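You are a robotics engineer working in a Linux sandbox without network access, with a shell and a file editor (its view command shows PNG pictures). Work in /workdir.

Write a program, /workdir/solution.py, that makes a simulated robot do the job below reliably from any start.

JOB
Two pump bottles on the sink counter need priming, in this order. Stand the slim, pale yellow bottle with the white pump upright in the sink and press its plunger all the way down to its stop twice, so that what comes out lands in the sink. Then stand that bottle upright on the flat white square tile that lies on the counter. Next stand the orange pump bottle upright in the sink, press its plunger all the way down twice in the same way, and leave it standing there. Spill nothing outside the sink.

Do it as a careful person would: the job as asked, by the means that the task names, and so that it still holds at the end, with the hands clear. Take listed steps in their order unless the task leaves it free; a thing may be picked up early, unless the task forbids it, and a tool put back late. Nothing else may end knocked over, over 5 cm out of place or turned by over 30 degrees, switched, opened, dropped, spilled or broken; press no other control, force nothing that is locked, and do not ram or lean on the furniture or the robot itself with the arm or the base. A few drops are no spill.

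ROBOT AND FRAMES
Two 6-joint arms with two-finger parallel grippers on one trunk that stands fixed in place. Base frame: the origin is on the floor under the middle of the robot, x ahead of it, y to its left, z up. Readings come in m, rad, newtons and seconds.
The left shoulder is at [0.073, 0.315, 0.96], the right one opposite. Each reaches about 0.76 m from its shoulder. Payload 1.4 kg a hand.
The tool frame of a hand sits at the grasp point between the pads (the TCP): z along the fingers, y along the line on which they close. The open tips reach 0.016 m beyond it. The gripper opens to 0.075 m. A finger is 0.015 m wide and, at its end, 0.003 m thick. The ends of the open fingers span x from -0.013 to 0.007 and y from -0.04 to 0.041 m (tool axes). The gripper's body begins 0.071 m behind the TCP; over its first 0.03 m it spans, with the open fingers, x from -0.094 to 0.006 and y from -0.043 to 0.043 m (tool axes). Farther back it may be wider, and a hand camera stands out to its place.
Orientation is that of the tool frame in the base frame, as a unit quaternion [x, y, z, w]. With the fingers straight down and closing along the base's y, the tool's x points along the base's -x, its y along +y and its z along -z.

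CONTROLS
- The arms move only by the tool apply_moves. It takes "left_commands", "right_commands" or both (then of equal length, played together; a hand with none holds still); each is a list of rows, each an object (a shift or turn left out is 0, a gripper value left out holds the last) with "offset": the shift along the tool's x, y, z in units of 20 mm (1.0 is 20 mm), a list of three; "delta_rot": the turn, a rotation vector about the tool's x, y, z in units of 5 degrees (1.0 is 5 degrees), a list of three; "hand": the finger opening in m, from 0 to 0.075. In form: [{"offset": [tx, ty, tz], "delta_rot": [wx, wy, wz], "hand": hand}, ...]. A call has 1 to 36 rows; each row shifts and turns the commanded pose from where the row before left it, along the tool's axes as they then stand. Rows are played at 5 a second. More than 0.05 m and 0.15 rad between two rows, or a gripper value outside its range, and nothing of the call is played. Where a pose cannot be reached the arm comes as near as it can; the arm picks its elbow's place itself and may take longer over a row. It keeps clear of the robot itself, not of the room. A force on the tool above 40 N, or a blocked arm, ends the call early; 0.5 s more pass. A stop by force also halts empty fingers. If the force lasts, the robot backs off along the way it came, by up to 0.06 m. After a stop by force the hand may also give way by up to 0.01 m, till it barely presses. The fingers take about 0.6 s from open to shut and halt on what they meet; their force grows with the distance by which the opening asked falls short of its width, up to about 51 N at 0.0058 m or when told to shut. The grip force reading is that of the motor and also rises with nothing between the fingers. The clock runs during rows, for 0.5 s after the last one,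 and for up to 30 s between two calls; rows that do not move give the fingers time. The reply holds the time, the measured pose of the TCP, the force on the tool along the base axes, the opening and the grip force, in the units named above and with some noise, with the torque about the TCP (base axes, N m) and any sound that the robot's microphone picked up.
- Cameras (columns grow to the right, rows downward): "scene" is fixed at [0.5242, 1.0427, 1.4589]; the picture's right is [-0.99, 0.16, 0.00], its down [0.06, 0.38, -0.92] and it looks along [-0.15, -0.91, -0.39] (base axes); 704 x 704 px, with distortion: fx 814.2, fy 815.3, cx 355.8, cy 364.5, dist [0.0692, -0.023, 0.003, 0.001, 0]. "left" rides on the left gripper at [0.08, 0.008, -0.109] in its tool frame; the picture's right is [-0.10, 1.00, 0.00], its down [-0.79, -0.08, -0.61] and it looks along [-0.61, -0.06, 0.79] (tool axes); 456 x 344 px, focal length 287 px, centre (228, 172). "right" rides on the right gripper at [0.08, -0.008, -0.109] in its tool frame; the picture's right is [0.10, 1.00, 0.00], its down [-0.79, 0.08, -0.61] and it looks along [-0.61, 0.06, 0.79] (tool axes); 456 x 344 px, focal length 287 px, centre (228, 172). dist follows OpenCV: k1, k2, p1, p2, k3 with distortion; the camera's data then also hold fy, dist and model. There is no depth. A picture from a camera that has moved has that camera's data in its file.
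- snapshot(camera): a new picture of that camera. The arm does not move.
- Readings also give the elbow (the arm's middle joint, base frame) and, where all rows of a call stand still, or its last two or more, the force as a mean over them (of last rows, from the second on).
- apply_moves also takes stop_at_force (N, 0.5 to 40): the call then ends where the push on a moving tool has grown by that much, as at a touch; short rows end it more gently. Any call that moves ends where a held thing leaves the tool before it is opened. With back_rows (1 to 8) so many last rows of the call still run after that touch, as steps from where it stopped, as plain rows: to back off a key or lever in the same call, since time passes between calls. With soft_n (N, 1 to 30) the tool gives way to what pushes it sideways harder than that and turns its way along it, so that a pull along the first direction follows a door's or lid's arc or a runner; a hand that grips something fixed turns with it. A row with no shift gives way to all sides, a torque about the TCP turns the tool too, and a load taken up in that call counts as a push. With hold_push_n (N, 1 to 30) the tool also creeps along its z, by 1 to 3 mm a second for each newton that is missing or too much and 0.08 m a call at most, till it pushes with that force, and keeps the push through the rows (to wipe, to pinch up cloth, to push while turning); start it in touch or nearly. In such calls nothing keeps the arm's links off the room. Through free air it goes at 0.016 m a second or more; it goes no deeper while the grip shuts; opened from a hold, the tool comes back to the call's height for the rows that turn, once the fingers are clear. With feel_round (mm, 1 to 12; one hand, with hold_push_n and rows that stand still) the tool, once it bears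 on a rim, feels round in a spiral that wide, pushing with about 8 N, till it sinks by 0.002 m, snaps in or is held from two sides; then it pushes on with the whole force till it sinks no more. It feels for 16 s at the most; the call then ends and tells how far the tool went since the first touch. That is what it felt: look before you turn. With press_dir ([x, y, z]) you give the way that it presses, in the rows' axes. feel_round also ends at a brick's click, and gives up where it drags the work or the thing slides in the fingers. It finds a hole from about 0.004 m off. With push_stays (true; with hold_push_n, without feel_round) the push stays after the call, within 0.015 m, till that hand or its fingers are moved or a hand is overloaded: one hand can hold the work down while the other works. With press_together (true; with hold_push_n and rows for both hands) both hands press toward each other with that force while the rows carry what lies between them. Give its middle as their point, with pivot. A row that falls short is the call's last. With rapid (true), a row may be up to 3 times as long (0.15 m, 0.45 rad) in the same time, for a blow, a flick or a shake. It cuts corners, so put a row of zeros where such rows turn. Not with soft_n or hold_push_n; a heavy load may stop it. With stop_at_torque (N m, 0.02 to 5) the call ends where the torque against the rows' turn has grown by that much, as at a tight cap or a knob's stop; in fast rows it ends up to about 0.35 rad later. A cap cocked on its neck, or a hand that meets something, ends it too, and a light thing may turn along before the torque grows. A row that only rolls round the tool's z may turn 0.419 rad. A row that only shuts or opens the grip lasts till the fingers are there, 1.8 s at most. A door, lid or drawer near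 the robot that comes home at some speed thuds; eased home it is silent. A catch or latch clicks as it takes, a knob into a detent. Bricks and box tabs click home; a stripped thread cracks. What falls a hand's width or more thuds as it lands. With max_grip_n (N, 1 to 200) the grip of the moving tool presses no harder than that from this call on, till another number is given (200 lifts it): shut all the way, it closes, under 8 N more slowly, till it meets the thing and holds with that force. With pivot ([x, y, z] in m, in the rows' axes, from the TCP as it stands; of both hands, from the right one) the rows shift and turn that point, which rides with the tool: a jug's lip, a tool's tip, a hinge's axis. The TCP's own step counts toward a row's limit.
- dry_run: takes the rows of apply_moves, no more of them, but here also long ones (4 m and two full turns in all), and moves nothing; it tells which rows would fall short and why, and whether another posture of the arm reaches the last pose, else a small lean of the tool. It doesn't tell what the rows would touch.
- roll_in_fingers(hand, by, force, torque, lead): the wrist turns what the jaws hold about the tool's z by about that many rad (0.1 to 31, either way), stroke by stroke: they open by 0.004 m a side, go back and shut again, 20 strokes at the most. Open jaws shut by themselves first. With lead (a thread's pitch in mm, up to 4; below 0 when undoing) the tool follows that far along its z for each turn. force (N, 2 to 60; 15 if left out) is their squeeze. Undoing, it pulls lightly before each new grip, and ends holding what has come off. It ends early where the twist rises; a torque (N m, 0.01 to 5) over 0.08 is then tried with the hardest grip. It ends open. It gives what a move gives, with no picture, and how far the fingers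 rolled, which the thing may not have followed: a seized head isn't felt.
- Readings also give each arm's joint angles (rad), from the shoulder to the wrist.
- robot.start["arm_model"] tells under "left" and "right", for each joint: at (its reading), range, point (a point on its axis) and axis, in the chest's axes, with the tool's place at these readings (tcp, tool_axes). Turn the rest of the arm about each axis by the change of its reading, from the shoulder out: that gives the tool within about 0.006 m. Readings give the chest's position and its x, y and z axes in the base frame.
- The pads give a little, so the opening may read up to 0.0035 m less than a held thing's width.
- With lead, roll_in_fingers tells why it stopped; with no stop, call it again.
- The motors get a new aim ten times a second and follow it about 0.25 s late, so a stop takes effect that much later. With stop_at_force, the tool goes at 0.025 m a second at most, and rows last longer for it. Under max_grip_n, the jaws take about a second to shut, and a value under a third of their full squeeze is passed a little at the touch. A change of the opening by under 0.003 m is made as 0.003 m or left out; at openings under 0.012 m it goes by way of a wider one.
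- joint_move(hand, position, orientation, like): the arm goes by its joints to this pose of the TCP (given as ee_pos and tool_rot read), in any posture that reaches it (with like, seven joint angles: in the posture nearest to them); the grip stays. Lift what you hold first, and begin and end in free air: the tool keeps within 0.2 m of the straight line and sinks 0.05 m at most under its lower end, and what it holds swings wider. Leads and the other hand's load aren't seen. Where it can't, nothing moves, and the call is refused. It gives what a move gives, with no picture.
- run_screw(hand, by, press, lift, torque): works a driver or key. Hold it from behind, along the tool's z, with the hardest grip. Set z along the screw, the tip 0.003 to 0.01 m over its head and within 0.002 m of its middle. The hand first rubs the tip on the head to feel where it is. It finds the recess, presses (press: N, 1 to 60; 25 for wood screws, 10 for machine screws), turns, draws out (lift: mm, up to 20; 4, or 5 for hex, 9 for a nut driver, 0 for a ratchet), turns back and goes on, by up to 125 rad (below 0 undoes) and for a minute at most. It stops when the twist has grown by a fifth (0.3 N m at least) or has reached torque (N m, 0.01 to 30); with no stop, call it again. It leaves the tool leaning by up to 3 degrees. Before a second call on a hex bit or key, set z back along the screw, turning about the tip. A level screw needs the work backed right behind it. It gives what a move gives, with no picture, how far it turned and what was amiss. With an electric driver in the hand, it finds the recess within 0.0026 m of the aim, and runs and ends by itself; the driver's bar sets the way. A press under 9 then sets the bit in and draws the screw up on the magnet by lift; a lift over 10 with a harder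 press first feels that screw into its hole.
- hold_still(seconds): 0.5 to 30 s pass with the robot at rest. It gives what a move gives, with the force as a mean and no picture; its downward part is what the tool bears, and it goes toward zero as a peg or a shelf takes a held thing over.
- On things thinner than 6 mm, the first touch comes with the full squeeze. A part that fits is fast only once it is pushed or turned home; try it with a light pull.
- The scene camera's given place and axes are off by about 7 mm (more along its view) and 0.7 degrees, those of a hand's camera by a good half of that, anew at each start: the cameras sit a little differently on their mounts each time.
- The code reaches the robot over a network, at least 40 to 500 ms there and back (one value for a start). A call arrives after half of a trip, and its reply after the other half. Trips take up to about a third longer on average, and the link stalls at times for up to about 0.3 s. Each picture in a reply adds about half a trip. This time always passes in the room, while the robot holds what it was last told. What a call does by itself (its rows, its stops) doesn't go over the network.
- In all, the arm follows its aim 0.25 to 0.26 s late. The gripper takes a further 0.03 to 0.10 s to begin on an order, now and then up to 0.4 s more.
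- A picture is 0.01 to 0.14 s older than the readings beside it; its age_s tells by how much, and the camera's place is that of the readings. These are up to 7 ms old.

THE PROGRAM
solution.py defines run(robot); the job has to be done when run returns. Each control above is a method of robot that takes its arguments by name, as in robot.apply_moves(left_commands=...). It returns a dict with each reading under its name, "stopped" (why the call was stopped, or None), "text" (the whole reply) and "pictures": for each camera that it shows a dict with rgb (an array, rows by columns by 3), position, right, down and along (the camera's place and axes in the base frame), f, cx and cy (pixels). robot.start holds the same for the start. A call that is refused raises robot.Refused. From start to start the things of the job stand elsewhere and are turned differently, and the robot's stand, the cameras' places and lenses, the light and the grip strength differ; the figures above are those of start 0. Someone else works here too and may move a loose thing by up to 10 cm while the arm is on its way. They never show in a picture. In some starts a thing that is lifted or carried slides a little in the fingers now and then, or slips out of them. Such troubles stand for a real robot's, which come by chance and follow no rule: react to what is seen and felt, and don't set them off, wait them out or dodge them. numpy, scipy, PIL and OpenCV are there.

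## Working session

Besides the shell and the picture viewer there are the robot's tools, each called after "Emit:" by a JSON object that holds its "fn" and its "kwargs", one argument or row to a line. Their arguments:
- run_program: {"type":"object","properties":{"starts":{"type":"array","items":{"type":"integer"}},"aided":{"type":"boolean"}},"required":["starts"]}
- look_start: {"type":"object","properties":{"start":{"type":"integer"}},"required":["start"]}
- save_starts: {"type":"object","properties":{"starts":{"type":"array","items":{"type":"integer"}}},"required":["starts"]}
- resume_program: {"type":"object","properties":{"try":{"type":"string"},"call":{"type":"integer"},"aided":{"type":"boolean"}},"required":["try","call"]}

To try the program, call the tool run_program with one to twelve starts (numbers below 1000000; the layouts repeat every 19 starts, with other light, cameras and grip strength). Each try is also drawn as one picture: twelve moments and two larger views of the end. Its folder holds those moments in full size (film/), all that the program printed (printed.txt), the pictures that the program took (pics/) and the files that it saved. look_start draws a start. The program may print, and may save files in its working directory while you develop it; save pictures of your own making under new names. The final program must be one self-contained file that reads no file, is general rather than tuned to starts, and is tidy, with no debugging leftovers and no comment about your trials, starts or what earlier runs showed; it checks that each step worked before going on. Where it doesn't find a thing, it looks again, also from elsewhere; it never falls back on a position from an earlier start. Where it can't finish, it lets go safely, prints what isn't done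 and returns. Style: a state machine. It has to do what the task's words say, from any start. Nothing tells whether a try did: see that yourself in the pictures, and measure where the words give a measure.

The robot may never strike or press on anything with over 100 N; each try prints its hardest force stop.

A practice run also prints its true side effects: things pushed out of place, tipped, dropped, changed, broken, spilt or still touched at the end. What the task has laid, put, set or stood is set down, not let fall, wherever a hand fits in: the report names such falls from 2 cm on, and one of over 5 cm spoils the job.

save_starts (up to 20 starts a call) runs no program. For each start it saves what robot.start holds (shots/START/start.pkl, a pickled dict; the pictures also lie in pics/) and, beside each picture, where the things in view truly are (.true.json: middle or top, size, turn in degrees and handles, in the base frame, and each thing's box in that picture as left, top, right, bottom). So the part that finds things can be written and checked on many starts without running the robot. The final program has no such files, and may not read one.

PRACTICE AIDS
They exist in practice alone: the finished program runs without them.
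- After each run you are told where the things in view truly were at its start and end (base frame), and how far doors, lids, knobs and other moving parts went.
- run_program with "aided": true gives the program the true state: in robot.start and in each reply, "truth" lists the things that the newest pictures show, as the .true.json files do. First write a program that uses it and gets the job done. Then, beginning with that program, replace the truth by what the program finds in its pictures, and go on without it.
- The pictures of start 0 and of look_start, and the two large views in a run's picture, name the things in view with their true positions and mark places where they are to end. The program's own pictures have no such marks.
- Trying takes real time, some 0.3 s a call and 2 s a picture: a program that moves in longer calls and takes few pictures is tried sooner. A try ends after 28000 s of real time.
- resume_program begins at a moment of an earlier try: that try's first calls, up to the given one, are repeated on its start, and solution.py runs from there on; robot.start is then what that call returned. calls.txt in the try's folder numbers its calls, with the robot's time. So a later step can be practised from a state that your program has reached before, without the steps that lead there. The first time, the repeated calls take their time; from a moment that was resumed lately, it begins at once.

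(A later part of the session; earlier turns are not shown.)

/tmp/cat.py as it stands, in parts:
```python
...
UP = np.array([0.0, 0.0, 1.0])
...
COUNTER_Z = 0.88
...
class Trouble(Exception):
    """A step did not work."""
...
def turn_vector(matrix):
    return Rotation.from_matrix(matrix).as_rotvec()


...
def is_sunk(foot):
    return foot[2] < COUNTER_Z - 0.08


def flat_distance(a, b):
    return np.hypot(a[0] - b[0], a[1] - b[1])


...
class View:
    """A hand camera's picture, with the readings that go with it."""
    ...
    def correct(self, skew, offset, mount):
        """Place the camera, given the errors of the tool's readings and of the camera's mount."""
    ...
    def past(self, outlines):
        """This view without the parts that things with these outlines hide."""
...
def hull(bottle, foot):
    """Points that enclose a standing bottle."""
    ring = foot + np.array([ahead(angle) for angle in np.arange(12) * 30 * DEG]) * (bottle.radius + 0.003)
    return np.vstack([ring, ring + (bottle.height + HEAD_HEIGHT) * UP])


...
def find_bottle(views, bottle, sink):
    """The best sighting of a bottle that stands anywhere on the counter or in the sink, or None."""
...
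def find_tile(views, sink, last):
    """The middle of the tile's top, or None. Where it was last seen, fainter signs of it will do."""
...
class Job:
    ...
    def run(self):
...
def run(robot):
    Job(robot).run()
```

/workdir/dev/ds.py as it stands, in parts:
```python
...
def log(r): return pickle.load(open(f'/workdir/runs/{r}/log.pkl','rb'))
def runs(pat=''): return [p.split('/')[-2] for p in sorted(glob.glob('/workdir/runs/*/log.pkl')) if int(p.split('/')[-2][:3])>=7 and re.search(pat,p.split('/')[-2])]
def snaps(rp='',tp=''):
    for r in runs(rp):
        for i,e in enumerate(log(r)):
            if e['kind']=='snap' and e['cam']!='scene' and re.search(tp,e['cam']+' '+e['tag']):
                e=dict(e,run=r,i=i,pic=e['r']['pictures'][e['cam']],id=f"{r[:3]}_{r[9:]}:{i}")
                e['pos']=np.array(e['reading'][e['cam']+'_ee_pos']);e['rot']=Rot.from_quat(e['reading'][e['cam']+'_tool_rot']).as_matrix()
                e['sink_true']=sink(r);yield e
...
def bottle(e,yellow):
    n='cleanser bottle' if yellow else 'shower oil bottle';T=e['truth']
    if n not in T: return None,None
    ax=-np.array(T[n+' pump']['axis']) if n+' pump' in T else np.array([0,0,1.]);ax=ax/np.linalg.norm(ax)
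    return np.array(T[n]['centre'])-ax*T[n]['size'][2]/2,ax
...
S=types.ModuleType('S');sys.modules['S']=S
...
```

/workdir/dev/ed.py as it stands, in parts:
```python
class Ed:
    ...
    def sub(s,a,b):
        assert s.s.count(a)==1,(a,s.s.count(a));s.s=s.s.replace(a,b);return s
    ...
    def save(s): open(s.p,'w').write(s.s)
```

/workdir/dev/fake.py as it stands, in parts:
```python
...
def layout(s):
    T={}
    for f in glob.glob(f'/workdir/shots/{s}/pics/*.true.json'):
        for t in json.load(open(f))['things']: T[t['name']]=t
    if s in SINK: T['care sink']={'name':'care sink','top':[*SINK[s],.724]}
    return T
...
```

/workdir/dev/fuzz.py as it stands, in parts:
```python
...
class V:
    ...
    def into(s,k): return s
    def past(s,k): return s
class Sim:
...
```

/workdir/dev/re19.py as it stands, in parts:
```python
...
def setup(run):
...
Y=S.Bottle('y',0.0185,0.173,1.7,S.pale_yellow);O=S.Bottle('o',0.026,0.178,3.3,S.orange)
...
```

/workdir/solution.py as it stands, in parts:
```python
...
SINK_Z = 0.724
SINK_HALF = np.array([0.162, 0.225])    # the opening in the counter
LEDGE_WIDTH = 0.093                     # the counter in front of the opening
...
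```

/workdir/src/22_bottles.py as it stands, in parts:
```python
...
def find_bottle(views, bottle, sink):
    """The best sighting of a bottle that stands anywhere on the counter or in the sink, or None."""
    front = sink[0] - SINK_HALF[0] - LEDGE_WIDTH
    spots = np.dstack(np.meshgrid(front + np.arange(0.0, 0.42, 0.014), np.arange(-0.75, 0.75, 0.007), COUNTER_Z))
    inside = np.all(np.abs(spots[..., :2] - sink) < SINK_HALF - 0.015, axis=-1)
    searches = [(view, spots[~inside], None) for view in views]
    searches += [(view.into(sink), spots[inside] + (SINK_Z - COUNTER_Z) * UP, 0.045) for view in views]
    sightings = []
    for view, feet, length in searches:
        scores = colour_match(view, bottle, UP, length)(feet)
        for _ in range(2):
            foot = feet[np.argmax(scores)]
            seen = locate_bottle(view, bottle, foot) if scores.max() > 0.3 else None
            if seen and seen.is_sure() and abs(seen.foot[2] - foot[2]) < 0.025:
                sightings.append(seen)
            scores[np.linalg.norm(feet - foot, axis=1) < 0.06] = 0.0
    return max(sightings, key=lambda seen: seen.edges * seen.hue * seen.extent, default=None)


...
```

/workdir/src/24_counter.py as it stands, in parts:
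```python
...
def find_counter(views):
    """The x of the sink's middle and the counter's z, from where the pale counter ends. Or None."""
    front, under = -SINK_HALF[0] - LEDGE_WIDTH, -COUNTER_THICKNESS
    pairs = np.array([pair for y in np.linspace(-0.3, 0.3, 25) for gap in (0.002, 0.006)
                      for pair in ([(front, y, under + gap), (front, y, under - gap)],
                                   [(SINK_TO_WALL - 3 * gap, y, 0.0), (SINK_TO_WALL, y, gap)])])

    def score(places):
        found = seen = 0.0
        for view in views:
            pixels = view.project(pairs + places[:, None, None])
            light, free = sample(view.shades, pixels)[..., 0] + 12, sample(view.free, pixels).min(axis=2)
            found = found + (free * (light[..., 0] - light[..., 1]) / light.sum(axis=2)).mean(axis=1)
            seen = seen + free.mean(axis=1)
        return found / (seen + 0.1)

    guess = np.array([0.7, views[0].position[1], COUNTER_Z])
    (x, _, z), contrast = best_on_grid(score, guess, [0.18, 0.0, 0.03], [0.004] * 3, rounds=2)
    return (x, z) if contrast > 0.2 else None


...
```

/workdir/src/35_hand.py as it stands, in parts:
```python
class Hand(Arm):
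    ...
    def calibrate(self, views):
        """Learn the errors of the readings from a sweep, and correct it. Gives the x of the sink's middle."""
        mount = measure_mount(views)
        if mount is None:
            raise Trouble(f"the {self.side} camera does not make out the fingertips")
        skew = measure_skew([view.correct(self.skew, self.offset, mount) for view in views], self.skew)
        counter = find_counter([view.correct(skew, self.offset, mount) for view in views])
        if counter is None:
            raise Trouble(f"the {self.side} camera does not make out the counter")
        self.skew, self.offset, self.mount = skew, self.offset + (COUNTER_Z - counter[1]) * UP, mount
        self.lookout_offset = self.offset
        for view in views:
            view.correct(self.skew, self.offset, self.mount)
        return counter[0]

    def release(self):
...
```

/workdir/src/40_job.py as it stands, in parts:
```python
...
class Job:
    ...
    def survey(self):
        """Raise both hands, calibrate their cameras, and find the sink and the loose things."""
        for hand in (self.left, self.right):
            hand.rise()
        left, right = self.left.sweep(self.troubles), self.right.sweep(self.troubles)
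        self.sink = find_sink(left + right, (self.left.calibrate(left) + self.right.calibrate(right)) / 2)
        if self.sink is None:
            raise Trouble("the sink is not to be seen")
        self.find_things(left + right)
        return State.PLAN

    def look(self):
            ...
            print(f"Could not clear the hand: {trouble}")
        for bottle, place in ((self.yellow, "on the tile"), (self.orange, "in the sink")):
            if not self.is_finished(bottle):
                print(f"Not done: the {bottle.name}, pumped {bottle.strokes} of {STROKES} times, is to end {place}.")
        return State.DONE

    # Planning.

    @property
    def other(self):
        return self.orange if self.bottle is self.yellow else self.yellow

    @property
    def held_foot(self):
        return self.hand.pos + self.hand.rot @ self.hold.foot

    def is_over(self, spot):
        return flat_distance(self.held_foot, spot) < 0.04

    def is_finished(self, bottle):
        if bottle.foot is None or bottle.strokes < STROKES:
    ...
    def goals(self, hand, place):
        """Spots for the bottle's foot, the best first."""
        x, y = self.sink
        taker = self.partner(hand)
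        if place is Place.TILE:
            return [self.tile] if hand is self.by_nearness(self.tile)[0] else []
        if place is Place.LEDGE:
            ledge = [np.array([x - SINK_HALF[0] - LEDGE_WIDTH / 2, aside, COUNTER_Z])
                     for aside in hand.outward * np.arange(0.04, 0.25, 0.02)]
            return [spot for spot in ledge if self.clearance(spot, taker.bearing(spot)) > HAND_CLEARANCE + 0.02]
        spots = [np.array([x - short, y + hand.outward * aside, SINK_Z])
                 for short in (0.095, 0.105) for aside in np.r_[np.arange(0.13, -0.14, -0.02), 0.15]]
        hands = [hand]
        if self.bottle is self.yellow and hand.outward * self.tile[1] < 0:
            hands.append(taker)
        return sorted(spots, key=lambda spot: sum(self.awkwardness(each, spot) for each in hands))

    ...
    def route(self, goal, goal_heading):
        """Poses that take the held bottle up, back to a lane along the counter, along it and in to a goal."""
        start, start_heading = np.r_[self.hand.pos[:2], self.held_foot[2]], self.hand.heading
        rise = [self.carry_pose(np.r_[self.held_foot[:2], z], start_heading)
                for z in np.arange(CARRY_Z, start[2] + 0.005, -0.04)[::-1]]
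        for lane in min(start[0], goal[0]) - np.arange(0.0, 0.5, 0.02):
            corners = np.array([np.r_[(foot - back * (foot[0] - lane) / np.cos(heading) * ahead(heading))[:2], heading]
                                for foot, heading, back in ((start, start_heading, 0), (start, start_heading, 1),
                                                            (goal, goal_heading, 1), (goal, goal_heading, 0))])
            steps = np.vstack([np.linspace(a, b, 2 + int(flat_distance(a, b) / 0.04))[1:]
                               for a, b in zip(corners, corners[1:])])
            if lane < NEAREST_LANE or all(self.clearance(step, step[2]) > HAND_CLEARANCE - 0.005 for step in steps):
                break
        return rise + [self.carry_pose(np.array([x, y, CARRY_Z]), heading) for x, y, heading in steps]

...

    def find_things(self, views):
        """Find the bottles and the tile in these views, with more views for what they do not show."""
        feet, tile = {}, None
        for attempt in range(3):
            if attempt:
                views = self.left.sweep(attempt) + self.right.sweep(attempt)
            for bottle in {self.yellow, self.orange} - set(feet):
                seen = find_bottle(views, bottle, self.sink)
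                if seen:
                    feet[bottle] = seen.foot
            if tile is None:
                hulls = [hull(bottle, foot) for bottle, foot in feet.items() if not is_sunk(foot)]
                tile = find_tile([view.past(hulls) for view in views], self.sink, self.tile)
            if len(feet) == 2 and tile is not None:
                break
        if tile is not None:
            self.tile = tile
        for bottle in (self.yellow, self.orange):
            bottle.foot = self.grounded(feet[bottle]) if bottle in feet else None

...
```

```bash
cd /workdir/dev && cat > spread.py <<'E'
from re19 import *
import multiprocessing as mp
np.set_printoptions(precision=0,suppress=True,linewidth=200)
def cal(run):
    H,V,xs,sink,get=setup(run)
    return [(h.offset[2]*1e3,*np.degrees(S.turn_vector(h.skew)),np.linalg.norm(h.mount)*1e3) for h in H.values()]
def first(r):
    L=log(r);o=[]
    for i,e in enumerate(L[:-1]):
        if e['kind']=='snap' and e['tag'].startswith('approach') and 'park' in L[i-2]['tag'] and L[i+1].get('foot') is not None:
            o.append((e['foot'][2]<.8,np.linalg.norm(L[i+1]['foot']-e['foot'])*1e3))
    return o
if __name__=='__main__':
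  with mp.Pool(3) as p:
    rs=[r.split('/')[-1] for r in sorted(glob.glob('/workdir/runs/01[45679]_*'))]
    C=np.array(p.map(cal,rs)).reshape(-1,5)
    print(len(C),'height offsets',np.sort(C[:,0]));print('mean',C.mean(0).round(1).tolist(),'sd',C.std(0).round(1).tolist(),'absmax',abs(C).max(0).round(1).tolist())
    F=np.array(sum(p.map(first,runs('01[3458]')),[]))
    print('first sight, counter',np.sort(F[F[:,0]==0,1])[-12:],'sink',np.sort(F[F[:,0]==1,1]))
E
python spread.py
```

```text
88 height offsets [-27. -25. -15. -15. -12. -12. -11. -11.  -9.  -8.  -8.  -8.  -7.  -7.  -7.  -7.  -7.  -5.  -5.  -5.  -5.  -5.  -5.  -5.  -4.  -4.  -4.  -4.  -4.  -4.  -4.  -4.  -4.  -4.  -4.  -4.  -4.  -3.  -3.
  -3.  -3.  -3.  -3.  -3.  -3.  -3.  -3.  -1.  -1.  -1.  -1.  -1.  -1.   0.   0.   0.   0.   0.   0.   0.   1.   1.   1.   1.   1.   1.   1.   1.   1.   1.   3.   3.   3.   4.   4.   4.   4.   4.
   4.   4.   4.   4.   5.   5.   7.   7.   8.   8.]
mean [-2.5, 0.2, 0.5, -0.6, 5.6] sd [6.0, 1.0, 2.8, 2.2, 2.5] absmax [26.7, 3.1, 6.9, 7.3, 11.3]
first sight, counter [ 5.  5.  6.  6.  6.  7.  7. 10. 13. 18. 20. 33.] sink [ 3.  4.  4.  5.  7.  8.  8.  9.  9. 10. 10. 10. 12. 13. 17. 22. 22. 24. 25. 25. 26. 27. 27. 28. 28. 31.]
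```

```bash
cd /workdir/dev && cat > tileerr.py <<'E'
from re19 import *
import multiprocessing as mp
np.set_printoptions(precision=1,suppress=True,linewidth=200)
def cal(run):
    H,V,xs,sink,get=setup(run);T=layout(int(run[9:])%19);h=H['right']
    t=np.array(T['white swatch tile']['centre']);o=np.array(T['shower oil bottle']['centre'])
    seen=S.find_bottle(V['right'],O,sink)
    if not seen: return [np.nan]*7
    tile=S.find_tile([v.past([S.hull(O,seen.foot)]) for v in V['right']],sink,None)
    if tile is None: return [np.nan]*7
    d=(t-h.base)[:2];r=np.linalg.norm(d);d/=r
    return [h.offset[2]*1e3,(tile-t)[:2]@d*1e3,np.cross(d,(tile-t)[:2])*1e3,(seen.foot[2]-.88)*1e3,(seen.foot[0]-o[0])*1e3,(xs[1]-T['care sink']['top'][0])*1e3,(r-.06)/.27]
if __name__=='__main__':
  with mp.Pool(3) as p:
    rs=[r.split('/')[-1] for r in sorted(glob.glob('/workdir/runs/01[45679]_*'))]
    C=np.array(p.map(cal,rs));ok=np.isfinite(C[:,0]);print((~ok).sum(),'not found');C=C[ok];rs=np.array(rs)[ok]
    print('cols: offset, tile radial, tile lateral, orange dz, orange dx, sink dx');print('mean',C.mean(0),'sd',C.std(0))
    for i in np.argsort(-abs(C[:,1]))[:5]: print(rs[i],C[i])
    for k in(0,.3,.5,.7,1):
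        e=C[:,1]-k*C[:,3]*C[:,6];print(k,'mean',e.mean().round(1),'sd',e.std().round(1),'max',abs(e).max().round(1))
E
python tileerr.py 2>&1 | grep -v -i "deprec\|np.cross"
```

```text
0 not found
cols: offset, tile radial, tile lateral, orange dz, orange dx, sink dx
mean [-3.8 -3.1  0.9 -3.1 -0.6 -3.1  1.4] sd [6.2 4.8 3.  3.9 2.3 2.4 0.2]
019_start2012 [-26.7 -15.5   7.5 -12.6   1.6  -9.    1.6]
014_start93 [-25.3 -13.9   9.4 -10.9   0.5  -6.3   1.6]
019_start2016 [  0.  -12.1   4.7  -6.6   1.7  -7.7   1.7]
015_start1000 [ 0.  -9.5 -0.1 -8.8  2.8 -7.   1.6]
017_start2004 [ 4.  -9.2  6.4 -7.8  3.  -2.3  1.5]
0 mean -3.1 sd 4.8 max 15.5
0.3 mean -1.7 sd 3.2 max 9.4
0.5 mean -0.7 sd 2.3 max 6.4
0.7 mean 0.2 sd 1.7 max 4.1
1 mean 1.7 sd 2.2 max 5.4
```

```bash
cd /workdir/dev && cp -r ../src /tmp/src_017 && python - <<'E'
from ed import Ed
Ed('src/35_hand.py').sub('''        self.skew, self.offset, self.mount = skew, self.offset + (COUNTER_Z - counter[1]) * UP, mount
        self.lookout_offset = self.offset
        for view in views:
            view.correct(self.skew, self.offset, self.mount)
        return counter[0]
''','''        self.skew, self.mount = skew, mount
        self.correct_height(COUNTER_Z - counter[1], views)
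        return counter[0]

    def correct_height(self, rise, views):
        """Take the lookout to be this much higher than was thought, in these views too."""
        self.offset = self.lookout_offset = self.offset + rise * UP
        for view in views:
            view.correct(self.skew, self.offset, self.mount)
''').save()
Ed('src/40_job.py').sub('''            raise Trouble("the sink is not to be seen")
''','''            raise Trouble("the sink is not to be seen")
        self.refine_height(self.left, left)
        self.refine_height(self.right, right)
''').sub('''    def find_things(self, views):''','''    def refine_height(self, hand, views):
        """Correct a hand's height by the nearest bottle, which tells it better than the counter's edges do."""
        sightings = [find_bottle(views, bottle, self.sink) for bottle in (self.yellow, self.orange)]
        feet = [seen.foot for seen in sightings if seen and not is_sunk(seen.foot)]
        if feet:
            nearest = min(feet, key=lambda foot: flat_distance(foot, hand.base))
            hand.correct_height(0.7 * (COUNTER_Z - nearest[2]), views)

    def find_things(self, views):''').save()
Ed('src/24_counter.py').sub("[0.18, 0.0, 0.03]","[0.18, 0.0, 0.04]").save()
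E
grep -n "import\|S=" ds.py | tail -4; ./mk.sh final
cat > sunkerr.py <<'E'
from re19 import *
import multiprocessing as mp
np.set_printoptions(precision=0,suppress=True,linewidth=200)
def cal(run):
    H,V,xs,sink,get=setup(run);J=S.Job(Rb);J.sink=sink;old={s:H[s].offset[2] for s in H}
    for s in H: J.refine_height(H[s],V[s])
    o=[]
    for e in snaps(run+'$',' look'):
        T=e['truth'];c=np.array(T['cleanser bottle']['centre'])
        if c[2]>.9: continue
        h=H[e['cam']];v=S.View(e['pic'],e['pos'],e['rot'],.075).correct(h.skew,h.offset,h.mount)
        seen=S.find_bottle([v],Y,sink)
        if seen:
            ray=seen.foot+Y.height*seen.axis-v.position;g=v.position+ray*(S.SINK_Z+Y.height-v.position[2])/ray[2]
            o.append([S.flat_distance(seen.foot,c)*1e3,S.flat_distance(g,c)*1e3,S.flat_distance((g+seen.foot)/2,c)*1e3])
    return o,[(old[s]*1e3,(H[s].offset[2]-old[s])*1e3) for s in H]
if __name__=='__main__':
  with mp.Pool(3) as p:
    R=p.map(cal,runs('01[3458]'));C=np.array(sum([r[0] for r in R],[]));D=np.array([r[1] for r in R])
    print(len(C));[print(n,'median',np.median(C[:,i]).round(1),np.sort(C[:,i])[-8:]) for i,n in enumerate(('size','height','both'))]
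    print('counter offsets',np.sort(D[...,0].ravel())[[0,1,2,-2,-1]],'left refinements',np.sort(D[:,0,1]),'right',np.sort(D[:,1,1]))
E
python sunkerr.py
```

```text
4:from vw import sheet
5:from fake import layout
24:import types
25:S=types.ModuleType('S');sys.modules['S']=Smultiprocessing.pool.RemoteTraceback: 
"""
Traceback (most recent call last):
  File "/workdir/dev/sunkerr.py", line 5, in cal
    H,V,xs,sink,get=setup(run);J=S.Job(Rb);J.sink=sink;old={s:H[s].offset[2] for s in H}
                    ~~~~~^^^^^
  File "/workdir/dev/re19.py", line 16, in setup
    H[s]=S.Hand(Rb,s);V[s]=[view(f) for f in fs[3:11] if s in f[-10:]];xs.append(H[s].calibrate(V[s]))
                                                                                 ~~~~~~~~~~~~~~^^^^^^
  File "/tmp/cat.py", line 787, in calibrate
    mount = measure_mount(views)
  File "/tmp/cat.py", line 228, in measure_mount
    view = views[0]
           ~~~~~^^^
IndexError: list index out of range
"""

The above exception was the direct cause of the following exception:

Traceback (most recent call last):
  File "/workdir/dev/sunkerr.py", line 19, in <module>
    R=p.map(cal,runs('01[3458]'));C=np.array(sum([r[0] for r in R],[]));D=np.array([r[1] for r in R])
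IndexError: list index out of range
```

```bash
cd /workdir/dev && sed -i "s/runs('01\[3458\]')/runs('^01[458]')/" sunkerr.py && python sunkerr.py 2>&1 | tail -8
```

```text
54
size median 10.5 [22. 23. 23. 24. 25. 25. 27. 34.]
height median 3.9 [13. 14. 14. 14. 15. 17. 17. 22.]
both median 6.1 [18. 19. 19. 19. 20. 21. 23. 23.]
counter offsets [-25. -12.  -9.   8.   8.] left refinements [-7. -6. -6. -4. -1. -1. -1. -1. -1. -0.  1.  1.  1.  1.  2.  2.  3.  4.  5.] right [-3. -2. -2. -1. -1.  1.  1.  1.  2.  3.  4.  4.  4.  4.  4.  4.  5.  6.  8.]
```

```bash
cd /workdir/dev && python - <<'E'
from ed import Ed
Ed('src/22_bottles.py').sub('''abs(seen.foot[2] - foot[2]) < 0.025:
''','''abs(seen.foot[2] - foot[2]) < 0.025:
                if is_sunk(foot):   # so little of it shows that its height tells the distance best
                    sight = seen.foot + bottle.height * UP - view.position
                    seen.foot = seen.foot + sight * (SINK_Z - seen.foot[2]) / sight[2]
''').save()
Ed('src/40_job.py').sub('''    def is_over(self, spot):''','''    @property
    def ledge_x(self):
        return self.sink[0] - SINK_HALF[0] - LEDGE_WIDTH / 2

    def is_over(self, spot):''').sub('''            ledge = [np.array([x - SINK_HALF[0] - LEDGE_WIDTH / 2, aside, COUNTER_Z])
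                     for aside in hand.outward * np.arange(0.04, 0.25, 0.02)]
''','''            ledge = [np.array([self.ledge_x, hand.outward * aside, COUNTER_Z]) for aside in np.arange(0.04, 0.25, 0.02)]
''').sub('''        for lane in min(start[0], goal[0]) - np.arange(0.0, 0.5, 0.02):
''','''        first_lane = min(start[0], goal[0])
        if abs(first_lane - self.ledge_x) < LEDGE_WIDTH / 2:
            first_lane = self.ledge_x       # away from both edges
        for lane in first_lane - np.arange(0.0, 0.5, 0.02):
''').save()
E
./mk.sh final; awk 'length>120' ../solution.py; grep -n "S\.[a-zA-Z_.]*=" fuzz.py | cut -c1-220
```

```text
70:    S.Hand.look=lambda h:V(h.side);S.Hand.calibrate=lambda h,v:r.sink[0];S.find_sink=lambda v,x:r.sink
71:    S.find_bottle=lambda v,b,k:None if blind() or not v else S.Sighting(r.see(v[0].h,r.key(b)),UP,1,1,200)
72:    S.find_tile=lambda v,k,l:None if blind() or not v else r.see(v[0].h,'t')
76:    S.locate_bottle=loc;S.plunger_travel=lambda *a:min(.013,(-r.load-2)*.00088)
```

```bash
cd /workdir/dev && (timeout 200 python fuzz.py n 0 57 2>&1 | tail -8 | cut -c1-300; timeout 350 python fuzz.py ms 800 952 2>&1 | tail -12 | cut -c1-300)
```

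```text
50 L12 ['!CRASH AttributeError("\'V\' object has no attribute \'correct\'")[(\'run\', 905), (\'survey\', 921), (\'refine_height\', 1224), (\'correct_height\', 805)]', '!undone'] []
51 L13 ['!CRASH AttributeError("\'V\' object has no attribute \'correct\'")[(\'run\', 905), (\'survey\', 921), (\'refine_height\', 1224), (\'correct_height\', 805)]', '!undone'] []
52 L14 ['!CRASH AttributeError("\'V\' object has no attribute \'correct\'")[(\'run\', 905), (\'survey\', 921), (\'refine_height\', 1224), (\'correct_height\', 805)]', '!undone'] []
53 L15 ['!CRASH AttributeError("\'V\' object has no attribute \'correct\'")[(\'run\', 905), (\'survey\', 921), (\'refine_height\', 1224), (\'correct_height\', 805)]', '!undone'] []
54 L16 ['!CRASH AttributeError("\'V\' object has no attribute \'correct\'")[(\'run\', 905), (\'survey\', 921), (\'refine_height\', 1224), (\'correct_height\', 805)]', '!undone'] []
55 L17 ['!CRASH AttributeError("\'V\' object has no attribute \'correct\'")[(\'run\', 905), (\'survey\', 921), (\'refine_height\', 1224), (\'correct_height\', 805)]', '!undone'] []
56 L18 ['!CRASH AttributeError("\'V\' object has no attribute \'correct\'")[(\'run\', 905), (\'survey\', 921), (\'refine_height\', 1224), (\'correct_height\', 805)]', '!undone'] []
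57 bad of 57
941 L10 ['!CRASH AttributeError("\'V\' object has no attribute \'correct\'")[(\'run\', 905), (\'survey\', 921), (\'refine_height\', 1224), (\'correct_height\', 805)]', '!undone'] []
942 L11 ['!CRASH AttributeError("\'V\' object has no attribute \'correct\'")[(\'run\', 905), (\'survey\', 921), (\'refine_height\', 1224), (\'correct_height\', 805)]', '!undone'] []
943 L12 ['!CRASH AttributeError("\'V\' object has no attribute \'correct\'")[(\'run\', 905), (\'survey\', 921), (\'refine_height\', 1224), (\'correct_height\', 805)]', '!undone', 'moved y at 1 to [0.49 0.36]'] []
944 L13 ['!CRASH AttributeError("\'V\' object has no attribute \'correct\'")[(\'run\', 905), (\'survey\', 921), (\'refine_height\', 1224), (\'correct_height\', 805)]', '!undone'] []
945 L14 ['!CRASH AttributeError("\'V\' object has no attribute \'correct\'")[(\'run\', 905), (\'survey\', 921), (\'refine_height\', 1224), (\'correct_height\', 805)]', '!undone', 'moved y at 1 to [0.47 0.39]'] []
946 L15 ['!CRASH AttributeError("\'V\' object has no attribute \'correct\'")[(\'run\', 905), (\'survey\', 921), (\'refine_height\', 1224), (\'correct_height\', 805)]', '!undone'] []
947 L16 ['!CRASH AttributeError("\'V\' object has no attribute \'correct\'")[(\'run\', 905), (\'survey\', 921), (\'refine_height\', 1224), (\'correct_height\', 805)]', '!undone'] []
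948 L17 ['!CRASH AttributeError("\'V\' object has no attribute \'correct\'")[(\'run\', 905), (\'survey\', 921), (\'refine_height\', 1224), (\'correct_height\', 805)]', '!undone'] []
949 L18 ['!CRASH AttributeError("\'V\' object has no attribute \'correct\'")[(\'run\', 905), (\'survey\', 921), (\'refine_height\', 1224), (\'correct_height\', 805)]', '!undone'] []
950 L0 ['!CRASH AttributeError("\'V\' object has no attribute \'correct\'")[(\'run\', 905), (\'survey\', 921), (\'refine_height\', 1224), (\'correct_height\', 805)]', '!undone'] []
951 L1 ['!CRASH AttributeError("\'V\' object has no attribute \'correct\'")[(\'run\', 905), (\'survey\', 921), (\'refine_height\', 1224), (\'correct_height\', 805)]', '!undone', 'moved y at 9 to [0.41 0.21]'] []
152 bad of 152
```

```bash
cd /workdir/dev && sed -i 's/^    def past(s,k): return s/&\n    def correct(s,*a): return s/' fuzz.py && (timeout 200 python fuzz.py n 0 57 2>&1 | tail -5 | cut -c1-250; timeout 350 python fuzz.py ms 800 952 2>&1 | tail -7 | cut -c1-250)
```

```text
49 L11 ['!hit o right 2mm part3 one/run/approach/move at [0.384 0.011 1.007] hd35 obj[ 0.411 -0.081]'] []
1 bad of 57
854 L18 ['!hit bath thermometer left 12mm part0 one/run/pick/move at [0.609 0.431 1.054] hd13 obj[0.6  0.48]', 'moved y at 1 to [0.63 0.44]', 'slid 21', 'slid 92'] []
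1 bad of 152
```

```bash
cd /workdir/dev && sed -n 26,30p ds.py; grep -n "part" fuzz.py | cut -c1-420; grep -n -B6 "part{" fuzz.py | cut -c1-330 | head -12; grep -n -A3 "def see" fuzz.py | cut -c1-250
```

```text
exec(compile(''.join(open(f).read() for f in sorted(glob.glob('/workdir/src/*.py'))),'/tmp/cat.py','exec'),S.__dict__);open('/tmp/cat.py','w').write(''.join(open(f).read() for f in sorted(glob.glob('/workdir/src/*.py'))))
SX={}
def raw(e): return S.View(e['pic'],e['pos'],e['rot'],e['reading'][e['cam']+'_gripper_width'])
@functools.lru_cache(None)
def calib(r,side):
45:                if d>s.hits.get(n,(0,))[0]: s.hits[n]=(d,f"!hit {n} {h} {d*1000:.0f}mm part{j} {'/'.join(x.name for x in traceback.extract_stack()[-6:-2])} at {p.round(3)} hd{np.degrees(np.arctan2(-R[0,1],R[1,1])):.0f} obj{c[:2].round(3)}")
39-            s.w[h]=r.get('hand',s.w[h]);s.p[h]=s.p[h]+s.R[h]@np.array(r['offset'])*.02;s.R[h]=s.R[h]@S.turn(np.array(r['delta_rot'])*5*S.DEG)
40-            p,R=s.p[h]-s.wp(h,s.p[h]),s.R[h]
41-            pts=[(p+R@q,rr) for q,rr in(([0,.04,.01],.005),([0,-.04,.01],.005),([0,.056,-.05],.01),([0,-.056,-.05],.01),([-.03,.04,-.1],.02),([-.03,-.04,-.1],.02),([.08,0,-.115],.028),([-.04,0,-.15],.04))]
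42-            if h in s.held: k,c,ax,_=s.held[h];pts+=[(p+R@(c+z*ax),.02 if k=='y' else .027) for z in(.03,.08,.13)]
43-            for n,c,rr,top in s.obs+[(k,s.P[k],.02 if k=='y' else .027,s.P[k][2]+.21) for k in'yo' if k!=s.key(s.job.bottle) or not s.job.at_bottle or arm is not s.job.hand]:
44-                d,j=max((min(rr+r2-S.flat_distance(q,c),top-q[2]+r2),j) for j,(q,r2) in enumerate(pts))
45:                if d>s.hits.get(n,(0,))[0]: s.hits[n]=(d,f"!hit {n} {h} {d*1000:.0f}mm part{j} {'/'.join(x.name for x in traceback.extract_stack()[-6:-2])} at {p.round(3)} hd{np.degrees(np.arctan2(-R[0,1],R[1,1])):.0f} obj{c[:2].round(3)}")
68:    def see(s,h,k): return s.P[k]+s.wp(h,s.P[k])
69-def one(a):
70-    seed,mode=a;r=Sim(seed,mode);blind=lambda:'b' in mode and r.g.random()<.04
71-    S.Hand.look=lambda h:V(h.side);S.Hand.calibrate=lambda h,v:r.sink[0];S.find_sink=lambda v,x:r.sink
```

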